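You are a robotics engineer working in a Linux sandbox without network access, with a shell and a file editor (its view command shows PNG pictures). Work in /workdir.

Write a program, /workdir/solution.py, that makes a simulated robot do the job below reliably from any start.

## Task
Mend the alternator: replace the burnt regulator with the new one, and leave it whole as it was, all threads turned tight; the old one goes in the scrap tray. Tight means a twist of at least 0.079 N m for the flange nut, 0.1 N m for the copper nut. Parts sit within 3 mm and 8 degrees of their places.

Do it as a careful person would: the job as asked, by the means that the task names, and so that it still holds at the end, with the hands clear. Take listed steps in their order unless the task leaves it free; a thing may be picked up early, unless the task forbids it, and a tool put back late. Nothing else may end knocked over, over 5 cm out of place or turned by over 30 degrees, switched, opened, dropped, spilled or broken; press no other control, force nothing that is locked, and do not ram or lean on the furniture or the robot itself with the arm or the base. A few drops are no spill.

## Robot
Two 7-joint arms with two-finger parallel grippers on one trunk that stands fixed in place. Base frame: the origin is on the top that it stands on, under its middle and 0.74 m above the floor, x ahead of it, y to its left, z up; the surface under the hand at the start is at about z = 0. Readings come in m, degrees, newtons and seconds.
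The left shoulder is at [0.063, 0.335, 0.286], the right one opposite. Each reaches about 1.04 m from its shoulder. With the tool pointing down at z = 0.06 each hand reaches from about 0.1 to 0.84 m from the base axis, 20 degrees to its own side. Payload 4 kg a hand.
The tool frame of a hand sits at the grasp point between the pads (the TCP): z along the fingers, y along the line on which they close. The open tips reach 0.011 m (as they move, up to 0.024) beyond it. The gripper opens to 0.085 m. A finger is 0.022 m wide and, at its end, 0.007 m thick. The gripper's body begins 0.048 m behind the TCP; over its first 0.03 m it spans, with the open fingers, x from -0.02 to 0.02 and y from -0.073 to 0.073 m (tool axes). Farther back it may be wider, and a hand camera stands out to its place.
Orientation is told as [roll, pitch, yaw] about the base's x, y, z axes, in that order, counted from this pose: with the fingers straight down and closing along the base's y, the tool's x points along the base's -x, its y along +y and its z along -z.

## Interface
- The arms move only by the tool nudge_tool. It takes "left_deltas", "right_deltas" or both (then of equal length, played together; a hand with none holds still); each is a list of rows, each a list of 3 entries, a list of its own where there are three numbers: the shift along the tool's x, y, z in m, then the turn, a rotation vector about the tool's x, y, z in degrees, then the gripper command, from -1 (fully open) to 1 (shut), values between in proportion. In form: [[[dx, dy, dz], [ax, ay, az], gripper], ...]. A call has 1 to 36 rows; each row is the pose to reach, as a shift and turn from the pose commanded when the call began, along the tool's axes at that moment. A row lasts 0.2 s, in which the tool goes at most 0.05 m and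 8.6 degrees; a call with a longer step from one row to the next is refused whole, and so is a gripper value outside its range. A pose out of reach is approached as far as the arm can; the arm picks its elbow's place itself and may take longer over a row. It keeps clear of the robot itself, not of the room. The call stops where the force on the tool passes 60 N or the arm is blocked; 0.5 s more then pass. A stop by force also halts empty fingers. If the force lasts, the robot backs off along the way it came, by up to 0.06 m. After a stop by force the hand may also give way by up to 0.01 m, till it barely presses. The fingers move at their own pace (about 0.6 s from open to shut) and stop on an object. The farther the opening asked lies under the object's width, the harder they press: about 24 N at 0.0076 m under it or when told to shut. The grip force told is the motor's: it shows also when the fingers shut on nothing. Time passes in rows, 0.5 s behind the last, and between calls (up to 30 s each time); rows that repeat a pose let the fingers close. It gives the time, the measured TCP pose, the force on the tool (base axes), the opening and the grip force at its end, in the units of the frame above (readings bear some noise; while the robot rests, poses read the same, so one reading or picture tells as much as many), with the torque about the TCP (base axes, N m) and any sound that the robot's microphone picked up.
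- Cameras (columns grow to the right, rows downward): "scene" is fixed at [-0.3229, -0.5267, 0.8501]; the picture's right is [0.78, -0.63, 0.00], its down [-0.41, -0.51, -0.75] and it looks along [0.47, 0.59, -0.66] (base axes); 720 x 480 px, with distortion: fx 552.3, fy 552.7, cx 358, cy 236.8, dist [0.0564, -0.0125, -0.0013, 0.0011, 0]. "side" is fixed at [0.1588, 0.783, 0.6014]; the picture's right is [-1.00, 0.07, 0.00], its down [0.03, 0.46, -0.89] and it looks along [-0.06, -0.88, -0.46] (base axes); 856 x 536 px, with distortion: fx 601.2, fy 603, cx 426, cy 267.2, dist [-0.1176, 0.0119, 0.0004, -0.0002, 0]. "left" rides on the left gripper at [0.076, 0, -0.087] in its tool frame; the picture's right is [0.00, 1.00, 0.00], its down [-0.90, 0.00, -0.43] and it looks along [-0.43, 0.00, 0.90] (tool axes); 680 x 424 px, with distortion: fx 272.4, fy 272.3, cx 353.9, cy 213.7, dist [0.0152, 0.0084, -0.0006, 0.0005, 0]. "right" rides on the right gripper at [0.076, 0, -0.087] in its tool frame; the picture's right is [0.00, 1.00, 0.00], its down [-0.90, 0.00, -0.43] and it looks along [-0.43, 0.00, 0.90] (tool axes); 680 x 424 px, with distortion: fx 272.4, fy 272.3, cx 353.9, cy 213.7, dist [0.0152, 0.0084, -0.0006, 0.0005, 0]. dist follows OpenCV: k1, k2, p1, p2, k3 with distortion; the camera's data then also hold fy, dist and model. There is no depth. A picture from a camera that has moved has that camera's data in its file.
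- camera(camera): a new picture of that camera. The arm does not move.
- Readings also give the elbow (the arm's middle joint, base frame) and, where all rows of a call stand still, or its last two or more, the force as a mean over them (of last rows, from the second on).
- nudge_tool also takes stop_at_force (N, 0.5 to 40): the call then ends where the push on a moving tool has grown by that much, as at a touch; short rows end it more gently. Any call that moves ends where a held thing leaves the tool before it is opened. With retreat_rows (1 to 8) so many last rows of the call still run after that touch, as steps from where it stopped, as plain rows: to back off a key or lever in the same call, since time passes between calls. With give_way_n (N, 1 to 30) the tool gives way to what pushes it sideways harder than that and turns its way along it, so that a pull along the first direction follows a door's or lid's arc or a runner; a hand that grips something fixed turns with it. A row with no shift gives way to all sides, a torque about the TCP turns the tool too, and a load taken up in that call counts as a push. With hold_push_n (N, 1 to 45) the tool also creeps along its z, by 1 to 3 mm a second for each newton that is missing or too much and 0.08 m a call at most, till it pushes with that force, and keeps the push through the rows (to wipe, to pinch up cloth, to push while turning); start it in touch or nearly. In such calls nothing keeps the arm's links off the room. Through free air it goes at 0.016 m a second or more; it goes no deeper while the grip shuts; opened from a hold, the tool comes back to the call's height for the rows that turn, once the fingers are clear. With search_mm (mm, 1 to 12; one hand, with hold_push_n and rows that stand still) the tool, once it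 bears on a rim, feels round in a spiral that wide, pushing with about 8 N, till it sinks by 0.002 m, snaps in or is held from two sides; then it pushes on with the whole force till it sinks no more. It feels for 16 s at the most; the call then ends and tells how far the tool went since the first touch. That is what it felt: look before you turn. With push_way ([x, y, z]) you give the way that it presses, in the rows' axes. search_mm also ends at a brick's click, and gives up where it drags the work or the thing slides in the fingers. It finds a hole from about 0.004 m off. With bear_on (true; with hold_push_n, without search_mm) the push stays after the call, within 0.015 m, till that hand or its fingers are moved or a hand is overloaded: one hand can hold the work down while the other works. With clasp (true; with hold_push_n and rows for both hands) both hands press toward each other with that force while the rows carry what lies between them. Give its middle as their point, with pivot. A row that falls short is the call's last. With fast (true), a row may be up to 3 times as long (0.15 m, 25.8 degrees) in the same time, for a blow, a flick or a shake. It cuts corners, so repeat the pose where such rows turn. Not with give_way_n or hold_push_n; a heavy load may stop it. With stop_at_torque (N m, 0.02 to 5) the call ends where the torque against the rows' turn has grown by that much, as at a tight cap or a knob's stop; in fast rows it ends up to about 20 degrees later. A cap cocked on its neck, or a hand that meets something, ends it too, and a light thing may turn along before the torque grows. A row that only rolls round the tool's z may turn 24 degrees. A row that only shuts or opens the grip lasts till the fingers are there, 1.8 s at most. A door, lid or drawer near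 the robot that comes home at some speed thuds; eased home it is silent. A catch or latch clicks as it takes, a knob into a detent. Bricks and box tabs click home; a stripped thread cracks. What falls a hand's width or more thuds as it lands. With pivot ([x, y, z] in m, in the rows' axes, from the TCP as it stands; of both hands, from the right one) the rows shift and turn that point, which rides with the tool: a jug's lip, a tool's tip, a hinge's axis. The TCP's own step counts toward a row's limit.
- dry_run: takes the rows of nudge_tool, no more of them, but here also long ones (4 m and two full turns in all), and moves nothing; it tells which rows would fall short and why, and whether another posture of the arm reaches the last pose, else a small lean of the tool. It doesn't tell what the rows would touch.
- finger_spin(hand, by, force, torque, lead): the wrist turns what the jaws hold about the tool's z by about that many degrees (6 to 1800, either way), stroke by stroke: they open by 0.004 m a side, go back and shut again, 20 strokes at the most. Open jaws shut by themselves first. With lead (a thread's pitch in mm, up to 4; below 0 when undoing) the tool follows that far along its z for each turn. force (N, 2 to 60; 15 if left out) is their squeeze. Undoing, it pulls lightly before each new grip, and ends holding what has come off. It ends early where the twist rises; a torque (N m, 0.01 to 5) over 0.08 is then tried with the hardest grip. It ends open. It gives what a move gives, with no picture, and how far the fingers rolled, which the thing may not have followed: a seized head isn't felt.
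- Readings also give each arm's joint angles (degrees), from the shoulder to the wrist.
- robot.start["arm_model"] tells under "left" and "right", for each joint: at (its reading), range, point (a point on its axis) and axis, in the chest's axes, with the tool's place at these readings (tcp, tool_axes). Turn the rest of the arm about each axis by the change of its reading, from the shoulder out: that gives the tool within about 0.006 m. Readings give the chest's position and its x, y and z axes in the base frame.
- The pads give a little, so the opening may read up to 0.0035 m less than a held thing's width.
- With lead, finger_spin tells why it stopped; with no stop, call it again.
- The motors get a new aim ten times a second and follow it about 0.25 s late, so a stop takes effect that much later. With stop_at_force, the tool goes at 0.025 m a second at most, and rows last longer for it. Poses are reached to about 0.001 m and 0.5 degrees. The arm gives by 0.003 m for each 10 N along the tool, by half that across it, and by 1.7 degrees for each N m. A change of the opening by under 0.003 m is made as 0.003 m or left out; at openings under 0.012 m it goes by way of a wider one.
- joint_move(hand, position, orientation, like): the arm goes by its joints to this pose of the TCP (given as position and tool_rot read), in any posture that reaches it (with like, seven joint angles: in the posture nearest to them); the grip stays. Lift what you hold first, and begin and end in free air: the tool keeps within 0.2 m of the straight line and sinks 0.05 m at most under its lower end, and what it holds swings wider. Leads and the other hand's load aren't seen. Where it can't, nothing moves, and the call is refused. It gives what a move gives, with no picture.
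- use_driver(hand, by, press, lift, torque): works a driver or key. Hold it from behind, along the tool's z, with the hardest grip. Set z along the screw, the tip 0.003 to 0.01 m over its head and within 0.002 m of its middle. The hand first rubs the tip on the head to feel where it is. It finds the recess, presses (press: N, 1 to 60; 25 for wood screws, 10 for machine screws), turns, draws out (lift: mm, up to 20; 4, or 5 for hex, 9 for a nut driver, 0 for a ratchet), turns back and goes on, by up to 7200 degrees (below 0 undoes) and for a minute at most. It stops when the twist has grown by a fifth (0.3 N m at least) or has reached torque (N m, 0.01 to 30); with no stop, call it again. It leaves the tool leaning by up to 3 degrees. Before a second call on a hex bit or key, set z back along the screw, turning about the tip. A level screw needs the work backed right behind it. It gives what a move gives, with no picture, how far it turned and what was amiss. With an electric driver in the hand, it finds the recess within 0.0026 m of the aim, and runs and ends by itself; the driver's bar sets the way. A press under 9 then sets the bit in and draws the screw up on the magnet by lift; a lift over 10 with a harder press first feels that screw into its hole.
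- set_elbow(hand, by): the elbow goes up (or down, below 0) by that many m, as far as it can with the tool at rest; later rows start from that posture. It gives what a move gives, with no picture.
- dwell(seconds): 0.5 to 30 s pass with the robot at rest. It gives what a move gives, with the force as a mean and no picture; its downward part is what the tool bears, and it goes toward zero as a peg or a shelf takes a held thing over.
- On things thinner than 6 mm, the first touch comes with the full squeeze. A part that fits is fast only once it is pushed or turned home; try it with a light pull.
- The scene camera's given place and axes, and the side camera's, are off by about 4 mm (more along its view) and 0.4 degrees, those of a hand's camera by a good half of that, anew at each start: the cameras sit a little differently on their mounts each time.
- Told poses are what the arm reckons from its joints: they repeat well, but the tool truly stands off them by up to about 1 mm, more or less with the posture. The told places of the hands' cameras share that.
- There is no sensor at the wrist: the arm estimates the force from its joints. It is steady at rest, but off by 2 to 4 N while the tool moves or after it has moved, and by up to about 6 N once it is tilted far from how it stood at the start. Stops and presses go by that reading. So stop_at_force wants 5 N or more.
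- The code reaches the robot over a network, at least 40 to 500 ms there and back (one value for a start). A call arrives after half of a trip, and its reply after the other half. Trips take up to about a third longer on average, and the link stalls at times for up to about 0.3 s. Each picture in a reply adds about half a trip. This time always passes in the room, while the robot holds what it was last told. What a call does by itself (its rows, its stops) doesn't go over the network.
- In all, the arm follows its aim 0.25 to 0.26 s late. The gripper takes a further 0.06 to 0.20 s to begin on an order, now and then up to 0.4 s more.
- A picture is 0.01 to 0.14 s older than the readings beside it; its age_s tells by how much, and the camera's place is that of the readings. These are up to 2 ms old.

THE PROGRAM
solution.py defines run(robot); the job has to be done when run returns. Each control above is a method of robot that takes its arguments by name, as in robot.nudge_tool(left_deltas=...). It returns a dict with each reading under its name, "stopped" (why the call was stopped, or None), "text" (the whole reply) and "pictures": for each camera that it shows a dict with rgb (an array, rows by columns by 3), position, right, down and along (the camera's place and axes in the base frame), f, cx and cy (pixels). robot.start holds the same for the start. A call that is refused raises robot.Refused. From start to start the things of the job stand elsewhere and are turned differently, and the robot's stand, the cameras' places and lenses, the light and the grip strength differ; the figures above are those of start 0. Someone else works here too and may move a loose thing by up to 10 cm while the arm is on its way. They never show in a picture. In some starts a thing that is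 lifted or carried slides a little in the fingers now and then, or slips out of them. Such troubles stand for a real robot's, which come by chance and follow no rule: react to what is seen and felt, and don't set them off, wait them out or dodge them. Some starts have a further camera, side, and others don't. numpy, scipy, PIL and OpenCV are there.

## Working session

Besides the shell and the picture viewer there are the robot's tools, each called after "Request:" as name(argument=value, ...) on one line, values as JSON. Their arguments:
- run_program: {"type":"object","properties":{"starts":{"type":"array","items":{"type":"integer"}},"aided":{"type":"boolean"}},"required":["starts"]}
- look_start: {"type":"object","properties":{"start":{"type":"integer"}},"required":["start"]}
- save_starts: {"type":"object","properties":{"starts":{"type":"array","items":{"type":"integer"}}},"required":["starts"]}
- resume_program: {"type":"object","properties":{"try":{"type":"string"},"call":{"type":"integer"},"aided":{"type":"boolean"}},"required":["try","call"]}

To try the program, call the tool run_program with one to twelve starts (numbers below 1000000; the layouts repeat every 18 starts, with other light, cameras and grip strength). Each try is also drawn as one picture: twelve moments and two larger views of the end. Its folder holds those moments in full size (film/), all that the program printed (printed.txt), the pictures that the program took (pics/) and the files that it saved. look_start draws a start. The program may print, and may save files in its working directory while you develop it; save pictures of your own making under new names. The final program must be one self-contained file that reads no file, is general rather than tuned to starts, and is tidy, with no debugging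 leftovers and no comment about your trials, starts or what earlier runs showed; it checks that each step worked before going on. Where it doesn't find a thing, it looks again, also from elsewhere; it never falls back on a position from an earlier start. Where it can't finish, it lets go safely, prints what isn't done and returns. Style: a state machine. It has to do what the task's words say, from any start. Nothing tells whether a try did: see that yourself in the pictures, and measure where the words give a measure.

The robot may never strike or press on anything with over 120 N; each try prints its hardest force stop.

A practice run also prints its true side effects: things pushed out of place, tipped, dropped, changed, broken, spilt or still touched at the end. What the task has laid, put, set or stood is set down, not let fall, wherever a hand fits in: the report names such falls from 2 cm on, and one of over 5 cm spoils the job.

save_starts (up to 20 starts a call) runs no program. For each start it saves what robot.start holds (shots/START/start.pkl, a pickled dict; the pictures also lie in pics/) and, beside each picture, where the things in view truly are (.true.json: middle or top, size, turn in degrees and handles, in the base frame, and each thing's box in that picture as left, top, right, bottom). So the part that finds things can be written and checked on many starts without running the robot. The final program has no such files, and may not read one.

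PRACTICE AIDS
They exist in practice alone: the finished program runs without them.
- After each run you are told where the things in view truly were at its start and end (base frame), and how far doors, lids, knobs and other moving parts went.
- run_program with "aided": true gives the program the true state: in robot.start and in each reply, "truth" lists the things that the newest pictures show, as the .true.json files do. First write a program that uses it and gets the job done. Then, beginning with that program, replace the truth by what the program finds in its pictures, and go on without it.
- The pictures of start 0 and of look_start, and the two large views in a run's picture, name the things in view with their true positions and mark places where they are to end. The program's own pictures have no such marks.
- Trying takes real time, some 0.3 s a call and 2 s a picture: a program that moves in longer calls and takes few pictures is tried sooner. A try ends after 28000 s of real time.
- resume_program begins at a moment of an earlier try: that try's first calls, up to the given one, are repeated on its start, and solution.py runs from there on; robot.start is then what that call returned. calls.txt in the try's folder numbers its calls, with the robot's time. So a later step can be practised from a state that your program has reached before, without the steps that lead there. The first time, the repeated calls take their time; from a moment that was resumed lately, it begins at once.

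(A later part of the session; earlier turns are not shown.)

Request:
run_program(starts=[55,58,60,64,69,56], aided=true)

```text
start 55: the program ran to its end; ended at 0 s after 0 calls; force stops 0; side effects: none; picture: runs/018_start55/film.png
truly, at the start (base frame, m): new regulator middle [0.085, -0.047, 0.012], turned 88.0 degrees; slip ring guard middle [0.198, 0.12, 0.146], turned -90.0 degrees; alternator cover middle [0.2, 0.12, 0.153], turned -90.0 degrees; insulating bush middle [0.235, 0.15, 0.167], turned -90.0 degrees; flange nut middle [0.174, 0.16, 0.165], turned -90.0 degrees; flange nut middle [0.174, 0.08, 0.165], turned -90.0 degrees; copper nut middle [0.235, 0.15, 0.177], turned -90.0 degrees; scrap top [0.235, -0.103, 0.004], turned -80.0 degrees; alternator leaflet middle [0.458, 0.039, 0.133], turned -80.0 degrees; bearing cap middle [0.435, -0.21, 0.01], turned -92.0 degrees; scrap tray middle [0.235, -0.103, 0.015], turned -80.0 degrees
truly, at the end (base frame, m): new regulator middle [0.085, -0.047, 0.012], turned 88.0 degrees; slip ring guard middle [0.198, 0.12, 0.146], turned -90.0 degrees; alternator cover middle [0.2, 0.12, 0.153], turned -90.0 degrees; insulating bush middle [0.235, 0.15, 0.167], turned -90.0 degrees; flange nut middle [0.174, 0.16, 0.165], turned -90.0 degrees; flange nut middle [0.174, 0.08, 0.165], turned -90.0 degrees; copper nut middle [0.235, 0.15, 0.177], turned -90.0 degrees; scrap top [0.235, -0.103, 0.004], turned -80.0 degrees; alternator leaflet middle [0.458, 0.039, 0.133], turned -80.0 degrees; bearing cap middle [0.435, -0.21, 0.01], turned -92.0 degrees; scrap tray middle [0.235, -0.103, 0.015], turned -80.0 degrees
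CRASH ^^^^^^^^^^^^^
  File "solution.py", line 1294, in travel
    for pose in [arm.with_wrist(frame(280, 130 * arm.sign, 400), 0)] * arm.twisted + [goal]:
                ~~~~~~~~~~~~~~~~~~~~~~~~~~~~~~~~~~~~~~~~~~~~~~~~~~~~~^~~~~~~~~~~~~
TypeError: can't multiply sequence by non-int of type 'numpy.bool'

end SURVEY None 0

start 58: the program ran to its end; ended at 0 s after 0 calls; force stops 0; side effects: none; picture: runs/018_start58/film.png
truly, at the start (base frame, m): new regulator middle [0.053, -0.154, 0.012], turned 113.0 degrees; alternator cover middle [0.2, 0.12, 0.153], turned -90.0 degrees; insulating bush middle [0.235, 0.15, 0.167], turned -90.0 degrees; flange nut middle [0.174, 0.16, 0.165], turned -90.0 degrees; flange nut middle [0.174, 0.08, 0.165], turned -90.0 degrees; copper nut middle [0.235, 0.15, 0.177], turned -90.0 degrees; burnt regulator middle [0.167, 0.12, 0.146], turned -90.0 degrees; scrap top [0.186, -0.1, 0.004], turned -90.0 degrees; alternator leaflet middle [0.435, 0.202, 0.133], turned -91.0 degrees; bearing cap middle [0.435, -0.21, 0.01], turned -92.0 degrees; scrap tray middle [0.186, -0.1, 0.015], turned -90.0 degrees
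truly, at the end (base frame, m): new regulator middle [0.053, -0.154, 0.012], turned 113.0 degrees; alternator cover middle [0.2, 0.12, 0.153], turned -90.0 degrees; insulating bush middle [0.235, 0.15, 0.167], turned -90.0 degrees; flange nut middle [0.174, 0.16, 0.165], turned -90.0 degrees; flange nut middle [0.174, 0.08, 0.165], turned -90.0 degrees; copper nut middle [0.235, 0.15, 0.177], turned -90.0 degrees; burnt regulator middle [0.167, 0.12, 0.146], turned -90.0 degrees; scrap top [0.186, -0.1, 0.004], turned -90.0 degrees; alternator leaflet middle [0.435, 0.202, 0.133], turned -91.0 degrees; bearing cap middle [0.435, -0.21, 0.01], turned -92.0 degrees; scrap tray middle [0.186, -0.1, 0.015], turned -90.0 degrees
CRASH ^^^^^^^^^^^^^
  File "solution.py", line 1294, in travel
    for pose in [arm.with_wrist(frame(280, 130 * arm.sign, 400), 0)] * arm.twisted + [goal]:
                ~~~~~~~~~~~~~~~~~~~~~~~~~~~~~~~~~~~~~~~~~~~~~~~~~~~~~^~~~~~~~~~~~~
TypeError: can't multiply sequence by non-int of type 'numpy.bool'

end SURVEY None 0

start 60: the program ran to its end; ended at 1 s after 1 calls; force stops 0; side effects: none; picture: runs/018_start60/film.png
truly, at the start (base frame, m): new regulator middle [0.085, -0.112, 0.012], turned -59.0 degrees; alternator cover middle [0.2, 0.02, 0.153], turned -90.0 degrees; insulating bush middle [0.235, 0.05, 0.167], turned -90.0 degrees; flange nut middle [0.174, 0.06, 0.165], turned -90.0 degrees; flange nut middle [0.174, -0.02, 0.165], turned -90.0 degrees; copper nut middle [0.235, 0.05, 0.177], turned -90.0 degrees; burnt regulator middle [0.167, 0.02, 0.146], turned -90.0 degrees; scrap top [0.23, -0.197, 0.004], turned -89.0 degrees; alternator leaflet middle [0.452, 0.077, 0.133], turned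 -99.0 degrees; bearing cap middle [0.435, -0.31, 0.01], turned -92.0 degrees; scrap tray middle [0.23, -0.197, 0.015], turned -89.0 degrees
truly, at the end (base frame, m): new regulator middle [0.085, -0.112, 0.012], turned -59.0 degrees; alternator cover middle [0.2, 0.02, 0.153], turned -90.0 degrees; insulating bush middle [0.235, 0.05, 0.167], turned -90.0 degrees; flange nut middle [0.174, 0.06, 0.165], turned -90.0 degrees; flange nut middle [0.174, -0.02, 0.165], turned -90.0 degrees; copper nut middle [0.235, 0.05, 0.177], turned -90.0 degrees; burnt regulator middle [0.167, 0.02, 0.146], turned -90.0 degrees; scrap top [0.23, -0.197, 0.004], turned -89.0 degrees; alternator leaflet middle [0.452, 0.077, 0.133], turned -99.0 degrees; bearing cap middle [0.435, -0.31, 0.01], turned -92.0 degrees; scrap tray middle [0.23, -0.197, 0.015], turned -89.0 degrees
CRASH ^^^^^^^^^^^^^
  File "solution.py", line 1294, in travel
    for pose in [arm.with_wrist(frame(280, 130 * arm.sign, 400), 0)] * arm.twisted + [goal]:
                ~~~~~~~~~~~~~~~~~~~~~~~~~~~~~~~~~~~~~~~~~~~~~~~~~~~~~^~~~~~~~~~~~~
TypeError: can't multiply sequence by non-int of type 'numpy.bool'

end SURVEY None 1

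start 64: the program ran to its end; ended at 0 s after 0 calls; force stops 0; side effects: none; picture: runs/018_start64/film.png
truly, at the start (base frame, m): new regulator middle [0.063, -0.105, 0.012], turned 20.0 degrees; alternator cover middle [0.2, 0.12, 0.153], turned -90.0 degrees; insulating bush middle [0.235, 0.15, 0.167], turned -90.0 degrees; flange nut middle [0.174, 0.16, 0.165], turned -90.0 degrees; flange nut middle [0.174, 0.08, 0.165], turned -90.0 degrees; copper nut middle [0.235, 0.15, 0.177], turned -90.0 degrees; burnt regulator middle [0.167, 0.12, 0.146], turned -90.0 degrees; scrap top [0.219, -0.135, 0.004], turned -96.0 degrees; alternator leaflet middle [0.436, 0.085, 0.133], turned -83.0 degrees
truly, at the end (base frame, m): new regulator middle [0.063, -0.105, 0.012], turned 20.0 degrees; alternator cover middle [0.2, 0.12, 0.153], turned -90.0 degrees; insulating bush middle [0.235, 0.15, 0.167], turned -90.0 degrees; flange nut middle [0.174, 0.16, 0.165], turned -90.0 degrees; flange nut middle [0.174, 0.08, 0.165], turned -90.0 degrees; copper nut middle [0.235, 0.15, 0.177], turned -90.0 degrees; burnt regulator middle [0.167, 0.12, 0.146], turned -90.0 degrees; scrap top [0.219, -0.135, 0.004], turned -96.0 degrees; alternator leaflet middle [0.436, 0.085, 0.133], turned -83.0 degrees
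CRASH ^^^^^^^^^^^^^
  File "solution.py", line 1294, in travel
    for pose in [arm.with_wrist(frame(280, 130 * arm.sign, 400), 0)] * arm.twisted + [goal]:
                ~~~~~~~~~~~~~~~~~~~~~~~~~~~~~~~~~~~~~~~~~~~~~~~~~~~~~^~~~~~~~~~~~~
TypeError: can't multiply sequence by non-int of type 'numpy.bool'

end SURVEY None 0

start 69: the program ran to its end; ended at 0 s after 0 calls; force stops 0; side effects: none; picture: runs/018_start69/film.png
truly, at the start (base frame, m): new regulator middle [0.084, -0.097, 0.012], turned -74.0 degrees; alternator cover middle [0.2, 0.12, 0.153], turned -90.0 degrees; insulating bush middle [0.235, 0.15, 0.167], turned -90.0 degrees; flange nut middle [0.174, 0.16, 0.165], turned -90.0 degrees; flange nut middle [0.174, 0.08, 0.165], turned -90.0 degrees; copper nut middle [0.235, 0.15, 0.177], turned -90.0 degrees; burnt regulator middle [0.167, 0.12, 0.146], turned -90.0 degrees; scrap top [0.234, -0.102, 0.004], turned -125.0 degrees; alternator leaflet middle [0.453, 0.245, 0.133], turned -88.0 degrees; bearing cap middle [0.435, -0.21, 0.01], turned -92.0 degrees; scrap tray middle [0.234, -0.102, 0.015], turned -125.0 degrees
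truly, at the end (base frame, m): new regulator middle [0.084, -0.097, 0.012], turned -74.0 degrees; alternator cover middle [0.2, 0.12, 0.153], turned -90.0 degrees; insulating bush middle [0.235, 0.15, 0.167], turned -90.0 degrees; flange nut middle [0.174, 0.16, 0.165], turned -90.0 degrees; flange nut middle [0.174, 0.08, 0.165], turned -90.0 degrees; copper nut middle [0.235, 0.15, 0.177], turned -90.0 degrees; burnt regulator middle [0.167, 0.12, 0.146], turned -90.0 degrees; scrap top [0.234, -0.102, 0.004], turned -125.0 degrees; alternator leaflet middle [0.453, 0.245, 0.133], turned -88.0 degrees; bearing cap middle [0.435, -0.21, 0.01], turned -92.0 degrees; scrap tray middle [0.234, -0.102, 0.015], turned -125.0 degrees
CRASH ^^^^^^^^^^^^^
  File "solution.py", line 1294, in travel
    for pose in [arm.with_wrist(frame(280, 130 * arm.sign, 400), 0)] * arm.twisted + [goal]:
                ~~~~~~~~~~~~~~~~~~~~~~~~~~~~~~~~~~~~~~~~~~~~~~~~~~~~~^~~~~~~~~~~~~
TypeError: can't multiply sequence by non-int of type 'numpy.bool'

end SURVEY None 0

start 56: the program ran to its end; ended at 0 s after 0 calls; force stops 0; side effects: none; picture: runs/018_start56/film.png
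truly, at the start (base frame, m): new regulator middle [0.062, 0.169, 0.012], turned -63.0 degrees; slip ring guard middle [0.198, 0.12, 0.146], turned -90.0 degrees; alternator cover middle [0.2, 0.12, 0.153], turned -90.0 degrees; insulating bush middle [0.235, 0.15, 0.167], turned -90.0 degrees; flange nut middle [0.174, 0.16, 0.165], turned -90.0 degrees; flange nut middle [0.174, 0.08, 0.165], turned -90.0 degrees; copper nut middle [0.235, 0.15, 0.177], turned -90.0 degrees; burnt regulator middle [0.167, 0.12, 0.146], turned -90.0 degrees; scrap top [0.136, -0.122, 0.004], turned -73.0 degrees; alternator leaflet middle [0.438, 0.127, 0.133], turned -98.0 degrees
truly, at the end (base frame, m): new regulator middle [0.062, 0.169, 0.012], turned -63.0 degrees; slip ring guard middle [0.198, 0.12, 0.146], turned -90.0 degrees; alternator cover middle [0.2, 0.12, 0.153], turned -90.0 degrees; insulating bush middle [0.235, 0.15, 0.167], turned -90.0 degrees; flange nut middle [0.174, 0.16, 0.165], turned -90.0 degrees; flange nut middle [0.174, 0.08, 0.165], turned -90.0 degrees; copper nut middle [0.235, 0.15, 0.177], turned -90.0 degrees; burnt regulator middle [0.167, 0.12, 0.146], turned -90.0 degrees; scrap top [0.136, -0.122, 0.004], turned -73.0 degrees; alternator leaflet middle [0.438, 0.127, 0.133], turned -98.0 degrees
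CRASH ^^^^^^^^^^^^^
  File "solution.py", line 1294, in travel
    for pose in [arm.with_wrist(frame(280, 130 * arm.sign, 400), 0)] * arm.twisted + [goal]:
                ~~~~~~~~~~~~~~~~~~~~~~~~~~~~~~~~~~~~~~~~~~~~~~~~~~~~~^~~~~~~~~~~~~
TypeError: can't multiply sequence by non-int of type 'numpy.bool'

end SURVEY None 0
```

```bash
cd /workdir && ls && wc -l src/*.py dev/*.py && cat src/f_job.py
```

```text
dev
pics
runs
shots
solution.py
src
start0
tmp
   190 src/a_geometry.py
   156 src/b_things.py
   269 src/c_vision.py
   142 src/d_arm.py
   199 src/e_bench.py
   538 src/f_job.py
    30 dev/aid.py
    33 dev/ba1.py
    23 dev/e1.py
    19 dev/e10.py
    13 dev/e11.py
    19 dev/e2.py
    21 dev/e3.py
    27 dev/e4.py
    20 dev/e5.py
    25 dev/e6.py
    27 dev/e7.py
    32 dev/e8.py
    47 dev/e9.py
    90 dev/edge0.py
    16 dev/felt.py
    15 dev/g1.py
    15 dev/g2.py
    28 dev/g3.py
    53 dev/h.py
    22 dev/lay.py
   133 dev/lib0.py
    67 dev/lib1.py
    69 dev/log.py
    15 dev/m1.py
    27 dev/mont.py
    15 dev/t1.py
    19 dev/t2.py
    42 dev/t3.py
    12 dev/t4.py
     3 dev/v1.py
    45 dev/v10.py
    20 dev/v11.py
    10 dev/v2.py
     8 dev/v3.py
    12 dev/v4.py
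    21 dev/v5.py
    12 dev/v6.py
     6 dev/v7.py
    31 dev/v8.py
     7 dev/v9.py
    33 dev/vis0.py
  2676 total


# ---------------------------------------------------------------------------- the job

SURVEY_VIEWS = [frame(x, y, 380, -90) for x, y in ((330, 170), (305, -205), (120, -225), (170, 100))]
MORE_VIEWS = [frame(x, y, 330, -60) for x, y in ((250, -40), (150, -120), (200, 260), (400, 40))]
WORK_AREA = (-50, 560, -380, 380)
STROKE, HOVER = 240, 45
FEELERS = ((0, 0), (1.3, 0), (-1.3, 0), (0, 1.3), (0, -1.3), (2.6, 0), (-2.6, 0))
MOST_TROUBLES = 8


class State(enum.Enum):
    SURVEY, NEXT, TAKE_OFF, PICK_UP, PUT_ASIDE, SCRAP, FIT, TIGHTEN, SEARCH, BACK_OFF, INSPECT, DONE = range(12)


class Job:
    """The state machine. Each state is a method that does one step and names the next state."""

    def __init__(self, robot):
        self.left, self.right = Arm(robot, "left"), Arm(robot, "right")
        self.arm = self.right
        self.cover = Part("alternator cover", COVER, frame(z=COVER_SEAT))
        self.layers = [
            Part("copper nut", COPPER_NUT, frame(*TERMINAL, COVER_TOP + 12)),
            Part("insulating bush", BUSH, frame(*TERMINAL, COVER_TOP)),
            *(Part("flange nut", FLANGE_NUT, frame(*stud, COVER_TOP)) for stud in STUDS),
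            self.cover, Part("slip ring guard", GUARD, frame(z=HUB_TOP))]
        self.burnt = Part("burnt regulator", REGULATOR, frame(STUDS[0][0], 0, HUB_TOP))
        self.new = Part("new regulator", REGULATOR, self.burnt.seat, Place.UNKNOWN)
        self.bench = Bench([*self.layers, self.burnt, self.new])
        self.part = self.grasp = self.grip = None
        self.felt, self.trims = [], 0

    def run(self):
        state, troubles = State.SURVEY, collections.Counter()
        while state is not State.DONE:
            try:
                state = self.step(state)
            except (Trouble, self.arm.robot.Refused) as trouble:
                print(f"{self.part.name if self.part else 'survey'}: {trouble}")
                troubles[self.part] += 1
                if troubles[self.part] > MOST_TROUBLES:
                    return self.give_up()
                state = State.BACK_OFF
        print("The alternator is mended.")

    def step(self, state):
        return getattr(self, state.name.lower())()

    # ------------------------------------------------------------------------ states

    def survey(self):
        arm, bench = self.use(self.left), self.bench
        views = [self.view(pose) for pose in SURVEY_VIEWS]
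        bench.alternator = guess = self.find(views, "alternator", COVER_PATTERN, POST_SOLIDS)
        bench.leaflet = self.find(views, "leaflet", LEAFLET_PATTERN, bench.landmarks())
        close = [self.view(arm.with_wrist(at_height(guess, z), wrist) @ frame(x=-15))
                 for z, wrist in ((270, 0), (220, 120), (220, 0), (220, -120))]
        bench.alternator, share = calibrate(close, [views[0], views[3]], guess)
        if share < 0.55:
            raise Trouble("the alternator is not seen well")
        bench.tray = self.find(views, "scrap tray", TRAY_PATTERN, bench.landmarks())
        self.new.pose = self.find(views, "new regulator", REGULATOR_PATTERN, bench.landmarks())
        self.new.place = Place.LOOSE
        bench.bare = bare_table(views, bench.CELLS, bench.landmarks())
        for body in bench.lying():
            bench.bare |= body.gap(bench.CELLS) < 8
        bench.kept_free = [COVER.bodies[0].moved(self.parking(self.cover, COVER.grasps[0]))]
        return State.NEXT

    def next(self):
        if self.burnt.on_top:
            self.part = next(part for part in (*self.layers, self.burnt) if part.on_top)
            return State.TAKE_OFF if self.part.place is Place.SEAT else State.PICK_UP
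        if self.burnt.place is not Place.TRAY:
            self.part = self.burnt
            return State.PICK_UP
        for self.part in (self.new, *reversed(self.layers)):
            if self.part.place is not Place.SEAT:
                return State.PICK_UP
            if self.part.rise is not None:
                return State.TAKE_OFF
        return State.INSPECT

    def take_off(self):
        part = self.part
        self.use(self.left)
        if part.kind.pitch:
            self.unscrew()
        else:
            self.grasp = self.best_grasp(self.left, part.kind.grasps, self.seat(part))
            self.take(self.seat(part))
        self.lift()
        if part.kind.pitch:
            self.trim_camera()
        return self.errand()

    def pick_up(self):
        self.locate()
        self.take(self.part.pose)
        self.lift()
        return self.errand()

    def put_aside(self):
        if self.part is self.cover:
            self.bench.kept_free = []
        self.set_down(self.parking(self.part, self.grasp), Place.LOOSE)
        return State.NEXT

    def scrap(self):
        self.find_tray()
        middle, obstacles = raised(self.bench.tray, TRAY_FLOOR), self.bench.obstacles()
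        poses = [middle @ frame(yaw=yaw) @ frame(x=6) for yaw in range(0, 360, 15)]
        self.set_down(max(poses, key=lambda pose: self.merit(self.arm, pose, self.grasp, obstacles)), Place.TRAY)
        return State.NEXT

    def fit(self):
        arm, part, kind = self.arm, self.part, self.part.kind
        seat = self.seat(part)
        if kind.round:
            seat = arm.with_wrist(seat, STROKE / 2 if kind.pitch else 0) @ frame(yaw=-yaw_of(self.grip))
        self.travel(raised(seat @ self.grip, kind.travel))
        for feeler in FEELERS:
            self.check_grip()
            goal = raised(seat, kind.thread) @ self.grip @ frame(*feeler)
            arm.go(at_height(goal, self.clear_height()), step=10)
            arm.go(at_height(goal, self.clear_height()))
            arm.feel(raised(goal, -1))
            self.check_hold()
            if arm.pose[2, 3] < goal[2, 3] + 2:
                break
            arm.go(at_height(arm.aim, self.clear_height()), step=5)
        else:
            raise Trouble("it does not go on")
        part.place, part.pose = Place.SEAT, seat
        if kind.pitch:
            part.rise = kind.thread
            return State.TIGHTEN
        self.let_go()
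        self.confirm_seat()
        return State.NEXT

    def tighten(self):
        arm, part, kind = self.arm, self.part, self.part.kind
        while part.rise > 1.3 * kind.pitch:
            self.stroke(-STROKE)
            self.regrip_nut(STROKE if part.rise > 1.3 * kind.pitch else STROKE / 2)
        for _ in range(5):
            if arm.spin(360, kind.pitch, 0.12):
                break
        part.rise = 0.0
        self.regrip_nut(60 * round(1 - arm.wrist / 60))
        self.find_flats()
        self.turn_till_jaws_part()
        self.let_go()
        self.confirm_seat()
        part.rise = None
        return State.NEXT

    def search(self):
        arm, part, bench = self.use(self.left), self.part, self.bench
        if part.pose[2, 3] > 100 and apart(part.pose, bench.alternator) < 120 and self.find_on_stud():
            return State.NEXT
        around = [at_height(part.pose, 0) @ frame(*spot) for spot in [(0, 0), *circle(0, 0, 100, 4)]]
        top = COVER_TOP if self.cover.place is Place.SEAT else HUB_TOP
        for pose in [bench.lookout(arm, spot, 220) for spot in around] + MORE_VIEWS + SURVEY_VIEWS:
            if pose is not None:
                picture = self.view(pose)
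                guesses = scan(picture, part.kind, bench.ground(part, picture.eye, top))
                if any(self.recognise(guess) for guess in guesses[:2]):
                    return State.NEXT
        raise Trouble("it is not to be found")

    def back_off(self):
        part = self.part
        if part is None:
            return State.SURVEY
        if part.place is Place.HAND:
            if self.holds():
                return State.PUT_ASIDE
            part.pose = self.arm.pose @ inverse(self.grip)
        elif part.place is Place.SEAT:
            part.pose = self.seat(part)
        part.place = Place.UNKNOWN
        self.let_go()
        return State.SEARCH

    def inspect(self):
        self.use(self.left)
        self.part, in_tray = self.burnt, inverse(self.bench.tray) @ self.burnt.pose
        picture = self.find_tray()
        guesses = self.bench.tray @ in_tray, self.bench.tray @ frame(yaw=180) @ in_tray
        if all(sight(picture, REGULATOR, guess, (4, 4, 0, 0, 0, 5)) is None for guess in guesses):
            raise Trouble("it is not in the tray")
        self.withdraw()
        return State.DONE

    def give_up(self):
        try:
            if self.part is not None and self.part.place is Place.HAND and self.holds():
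                self.put_aside()
            elif self.part is not None:
                self.let_go()
            self.withdraw()
        except (Trouble, self.arm.robot.Refused) as trouble:
            print(f"Letting go: {trouble}")
        undone = [f"the {part.name} is not " + ("tight" if part.place is Place.SEAT else "in its place")
                  for part in (self.new, *self.layers) if part.place is not Place.SEAT or part.rise is not None]
        if self.burnt.place is not Place.TRAY:
            undone.append("the burnt regulator is not in the scrap tray")
        print("Not done: " + "; ".join(undone))

    # ------------------------------------------------------------------------ looking

    def view(self, pose):
        self.travel(pose)
        return self.arm.look()

    def find(self, views, name, pattern, screens, area=WORK_AREA):
        """Finds a thing by its colours in these pictures, to which more are added if need be."""
        for pose in [None, *MORE_VIEWS, *SURVEY_VIEWS]:
            if pose is not None:
                views.append(self.view(pose))
            found, score = search(views, pattern, area, screens)
            SEEN.append((name, score))
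            if score > 0.45:
                return found
        raise Trouble(f"the {name} is not to be seen")

    def find_tray(self):
        bench, (x, y) = self.bench, self.bench.tray[:2, 3]
        views = [self.view(bench.lookout(self.arm, bench.tray, 200))]
        area = (x - 120, x + 120, y - 120, y + 120)
        bench.tray = self.find(views, "scrap tray", TRAY_PATTERN, bench.on_alternator(ALTERNATOR_SOLIDS), area)
        return views[-1]

    def locate(self):
        """Brings a hand over the loose part, and follows it if it has been moved."""
        part = self.part
        for _ in range(4):
            self.choose_grasp()
            self.travel(raised(part.pose @ self.grasp.pose, HOVER), self.grasp.opening)
            slack = (3, 3, 0, 0, 0, 8) if abs(lean_of(part.pose)).max() < 0.01 else (2, 2, 2, 3, 3, 4)
            before, pose = part.pose, sight(self.arm.look(), part.kind, part.pose, slack)
            if pose is None:
                raise Trouble("it is not where it was")
            part.pose = pose
            if apart(pose, before) < 4 and angle_of(inverse(before) @ pose) < 8:
                return
        raise Trouble("it is not seen clearly")

    def check_grip(self):
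        """Looks how the part sits in the fingers, in which it may have slid."""
        self.check_hold()
        kind, picture = self.part.kind, self.arm.look()
        slack = (1.5, 0.2, 1.5, 0, 0, 0) if kind.round else (1.5, 0.3, 1.5, 2, 4, 4)
        pose = sight(picture, kind, picture.hand @ inverse(self.grip), slack, picture.hand @ frame(z=-18))
        if pose is not None:
            self.grip = inverse(pose) @ picture.hand

    def trim_camera(self):
        """Mends the camera's place by a nut that is known to be in the middle of the fingers."""
        arm, picture = self.arm, self.arm.look()
        pose = sight(picture, self.part.kind, picture.hand @ inverse(self.grip), (1, 1, 0, 0, 0, 0))
        if pose is not None and apart(pose, picture.hand) < 2.5:
            self.trims += 1
            shift = -(inverse(picture.hand) @ pose)[:2, 3] / self.trims
            arm.mount_error = inverse(arm.mount) @ frame(*shift) @ arm.mount @ arm.mount_error

    def confirm_seat(self):
        part = self.part
        slack = (0.4, 0.4, 2.5, 0, 0, 0) if part.kind.round else (0.7, 0.7, 2, 2, 2, 4)
        pose = sight(self.arm.look(), part.kind, self.seat(part), slack)
        if pose is None or not self.sits(pose):
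            raise Trouble("it does not sit in its place")

    def sits(self, pose):
        miss = inverse(self.seat(self.part)) @ pose
        return (np.linalg.norm(miss[:2, 3]) < 2.2 and abs(miss[2, 3]) < 3
                and (self.part.kind.round or angle_of(miss) < 5))

    def find_on_stud(self):
        """Looks whether the lost part is in its seat, or on the way down to it."""
        part, kind, seat = self.part, self.part.kind, self.seat(self.part)
        picture = self.view(self.bench.lookout(self.arm, seat, kind.grasps[0].pose[2, 3] + HOVER))
        slack = (0.5, 0.5, 4, 0, 0, 0) if kind.round else (1.5, 1.5, 5, 4, 4, 6)
        pose = sight(picture, kind, raised(seat, 5), slack, least=1.35 if kind is GUARD else 1.1)
        if pose is None or self.mistaken(pose):
            return False
        if kind.pitch:
            part.rise = np.clip(pose[2, 3] - seat[2, 3] - 0.5, 0, kind.thread)
        part.pose, part.place = pose, Place.SEAT if kind.pitch or self.sits(pose) else Place.LOOSE
        return True

    def recognise(self, guess):
        """Looks closely whether the lost part lies here."""
        part, bench = self.part, self.bench
        lookout = bench.lookout(self.arm, guess, part.kind.grasps[0].pose[2, 3] + HOVER)
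        if self.mistaken(guess) or lookout is None:
            return False
        slack = (2, 2, 0, 0, 0, 60) if guess[2, 3] != HUB_TOP else (3, 3, 5, 6, 6, 60)
        pose = sight(self.view(lookout), part.kind, guess, slack)
        if pose is None:
            return False
        in_tray = part is self.burnt and TRAY_SOLID.moved(bench.tray).gap(apply(pose, part.kind.skin)).max() < 0
        part.pose, part.place = pose, Place.TRAY if in_tray else Place.LOOSE
        return True

    def mistaken(self, pose):
        """Whether the fingers have twice found nothing of the part here."""
        return sum(math.dist(pose[:3, 3], miss[:3, 3]) < 8 for miss in self.part.misses) >= 2

    # ------------------------------------------------------------------------ handling

    def seat(self, part):
        return self.bench.alternator @ part.seat

    def clear_height(self):
        """The hand's height at which what it holds is clear of the studs."""
        return (self.seat(self.part) @ self.grip)[2, 3] + self.part.kind.travel

    def errand(self):
        """What is to be done with the part in the hand."""
        if self.part is self.burnt:
            return State.SCRAP if self.arm is self.left else State.PUT_ASIDE
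        ready = not self.burnt.on_top and self.grasp.fits and self.arm is self.left
        return State.FIT if ready else State.PUT_ASIDE

    def travel(self, goal, jaws=None):
        """Goes to a pose by a clear way, with what the hand holds."""
        arm, laden = self.arm, self.part is not None and self.part.place is Place.HAND
        if goal is None:
            raise Trouble("the arm cannot get there")
        load = [apply(inverse(self.grip), self.part.kind.skin)] if laden else []
        arm.jaws = arm.jaws if jaws is None else jaws
        arm.unwind_wrist()
        for pose in [arm.with_wrist(frame(280, 130 * arm.sign, 400), 0)] * arm.twisted + [goal]:
            if not arm.play(self.bench.way(arm, pose, load)):
                raise Trouble(f"the arm has not got there ({arm.stopped})")
            if pose is not goal:
                arm.untwist()
        if laden:
            self.check_hold()

    def withdraw(self):
        self.travel(self.arm.with_wrist(frame(300, 520 * self.arm.sign, 420), -35 * self.arm.sign), WIDE)

    def use(self, arm):
        """Lets this arm do the work, with the other out of its way."""
        if arm is not self.arm:
            self.withdraw()
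            self.arm = arm
        return arm

    def holds(self):
        return self.arm.jaws == SHUT and self.arm.opening > self.grasp.width - 3

    def check_hold(self):
        if not self.holds():
            raise Trouble("it has slipped out of the fingers")

    def merit(self, arm, pose, grasp, obstacles):
        """How good it is to hold a part so at this pose; below zero it cannot be done."""
        hand = pose @ grasp.pose
        room = self.bench.room(arm, hand, grasp.opening, obstacles)
        return -1 if room < 1.5 else 4 + min(room, 12) - abs(arm.wrist_at(hand)) / 50

    def best_grasp(self, arm, grasps, pose):
        """The best of these grasps for the part at this pose, or None."""
        part, bench = self.part, self.bench
        obstacles = bench.obstacles(but=part, alternator=not part.on_top)
        if part.on_top and part.kind.round and apart(pose, self.seat(part)) > 5:
            obstacles += bench.on_alternator(TOP_SOLIDS)
        round_seat = bench.landmarks(alternator=False)

        def worth(grasp):
            here = self.merit(arm, pose, grasp, obstacles)
            if here < 0 or not grasp.fits or arm is self.right or part.kind.round:
                return here
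            there = self.merit(arm, self.seat(part), grasp, round_seat)
            return 20 + here + 2 * there if there >= 0 else -1

        best = max(grasps, key=worth)
        return best if worth(best) >= 0 else None

    def choose_grasp(self):
        """Settles which arm takes the part up, and how."""
        upright = self.part.kind.grasps
        leaning = [[grasp.leaning(side * by) for grasp in upright for side in (-1, 1)] for by in (15, 30)]
        for grasps, arm in itertools.product((upright, *leaning), (self.left, self.right)):
            if grasp := self.best_grasp(arm, grasps, self.part.pose):
                self.use(arm)
                self.grasp = grasp
                return
        raise Trouble("no hand can get at it")

    def parking(self, part, grasp):
        """A pose on the table at which the part can be set down and taken up again."""
        obstacles = self.bench.obstacles(but=part)
        again = grasp if grasp.fits else part.kind.grasps[0]
        near = part.pose if part is self.new else self.seat(part)
        for least in (12, 6):
            for poses in self.bench.spots(self.left, part, near):
                merits = [min(self.merit(arm, pose, one, obstacles)
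                              for arm, one in {(self.arm, grasp), (self.left, again)}) for pose in poses]
                if max(merits) >= least:
                    return poses[np.argmax(merits)]
        raise Trouble("there is no room for it on the table")

    def take(self, pose):
        """Comes down on the part at this pose and shuts the fingers on it."""
        arm, part, grasp = self.arm, self.part, self.grasp
        hand = pose @ grasp.pose
        self.travel(raised(hand, 30), grasp.opening)
        part.misses.append(pose)
        if not arm.feel(hand, step=5):
            raise Trouble("the fingers have met something")
        arm.set_jaws(SHUT)
        if part.kind.pitch:
            self.find_flats()
        if abs(arm.opening - grasp.width) > 2:
            raise Trouble("the fingers have not taken it")
        part.misses.clear()
        x, _, z = (inverse(hand) @ arm.pose)[:3, 3]
        self.grip = grasp.pose @ frame(x, 0, z)

    def lift(self):
        """Lifts the part in the fingers clear of what it is on."""
        arm, part, start = self.arm, self.part, self.arm.aim
        height = max(self.clear_height(), start[2, 3] + 5) if part.on_top else start[2, 3] + 20
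        part.place, part.rise = Place.HAND, None
        lifted = arm.feel(at_height(start, height), step=5, force=15)
        self.check_hold()
        if not lifted:
            arm.feel(start)
            self.let_go()
            raise Trouble("it does not come off")

    def set_down(self, pose, place):
        arm, part, bench = self.arm, self.part, self.bench
        hand = pose @ self.grip
        self.travel(raised(hand, 35))
        arm.feel(raised(hand, -1), step=5, force=7)
        self.check_hold()
        if arm.pose[2, 3] > hand[2, 3] + 6:
            bench.bare &= np.linalg.norm(bench.CELLS - pose[:3, 3], axis=1) > part.kind.shape.radius + 10
            raise Trouble("something is in the way of setting it down")
        held = arm.pose @ inverse(self.grip)
        part.pose, part.place = frame(*held[:2, 3], pose[2, 3], yaw_of(held)), place
        self.let_go()
        seen = sight(arm.look(), part.kind, part.pose, (2, 2, 0, 0, 0, 4))
        if seen is None:
            raise Trouble("it does not lie where it was set down")
        part.pose = seen

    def let_go(self):
        arm = self.arm
        arm.set_jaws(max(self.grasp.opening if self.grasp else WIDE, arm.jaws))
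        arm.go(arm.under_ceiling(raised(arm.aim, HOVER)), step=15)

    # ------------------------------------------------------------------------ nuts

    def nut_pose(self):
        return raised(self.seat(self.part), self.part.rise or 0)

    def regrip_nut(self, turn):
        place = (self.nut_pose() @ self.grasp.pose)[:3, 3]
        if not self.arm.regrip(turn, self.grasp.opening, frame(*place, yaw_of(self.arm.aim))):
            raise Trouble(f"the wrist has been stopped ({self.arm.stopped})")
        self.check_hold()

    def feel_stud(self):
        """Mends the alternator's place by where the jaws are drawn when they hold a nut on its stud."""
        across, middle = self.arm.pose[:2, 1], self.bench.alternator[:2, 3]
        self.felt.append((across, across @ (self.arm.pose[:2, 3] - self.seat(self.part)[:2, 3] + middle)))
        ways, places = map(np.array, zip(*self.felt))
        middle += np.linalg.solve(ways.T @ ways + 0.5 * np.eye(2), ways.T @ (places - ways @ middle))

    def find_flats(self):
        """Regrips until the jaws lie on two flats."""
        arm, grasp = self.arm, self.grasp
        turn = math.copysign(17, -arm.wrist_at(arm.aim))
        for _ in range(6):
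            if arm.opening < grasp.width + 0.55:
                return
            if arm.opening > 1.16 * grasp.width + 0.6:
                arm.set_jaws(grasp.opening)
                arm.go(raised(arm.aim, 1.5), touching=True)
                arm.set_jaws(SHUT)
            else:
                arm.regrip(turn, grasp.opening)
        raise Trouble("the jaws do not find its flats")

    def stroke(self, turn):
        part = self.part
        rise = min((part.rise or 0) + part.kind.pitch * turn / 360, part.kind.thread + 0.7)
        if not self.arm.roll(turn, rise - (part.rise or 0)):
            raise Trouble(f"the turn has been stopped ({self.arm.stopped})")
        part.rise = rise

    def turn_till_jaws_part(self):
        """Turns on until the nut's corners force the jaws apart, which takes more than the twist asked."""
        flats = self.arm.opening
        for _ in range(24):
            self.arm.roll(-5)
            flats = min(flats, self.arm.opening)
            if self.arm.opening > flats + 0.65:
                return
        raise Trouble("it does not get tight")

    def comes_free(self):
        """Tries with a light pull whether the nut is off its thread."""
        arm, before = self.arm, self.arm.aim
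        height = arm.pose[2, 3]
        arm.go(raised(before, 3), touching=True)
        if arm.pose[2, 3] > height + 1.6:
            return True
        arm.go(before, touching=True)
        return False

    def unscrew(self):
        arm, part, nut = self.arm, self.part, self.nut_pose()
        self.grasp = min(part.kind.grasps, key=lambda grasp: abs(arm.wrist_at(nut @ grasp.pose) + STROKE / 2))
        self.take(nut)
        self.grip = self.grasp.pose
        for _ in range(16):
            self.stroke(STROKE)
            if part.rise > part.kind.thread - 1.2 * part.kind.pitch and self.comes_free():
                return
            self.feel_stud()
            self.regrip_nut(-STROKE)
            self.feel_stud()
        raise Trouble("it does not come off its thread")


def run(robot):
    Job(robot).run()
```

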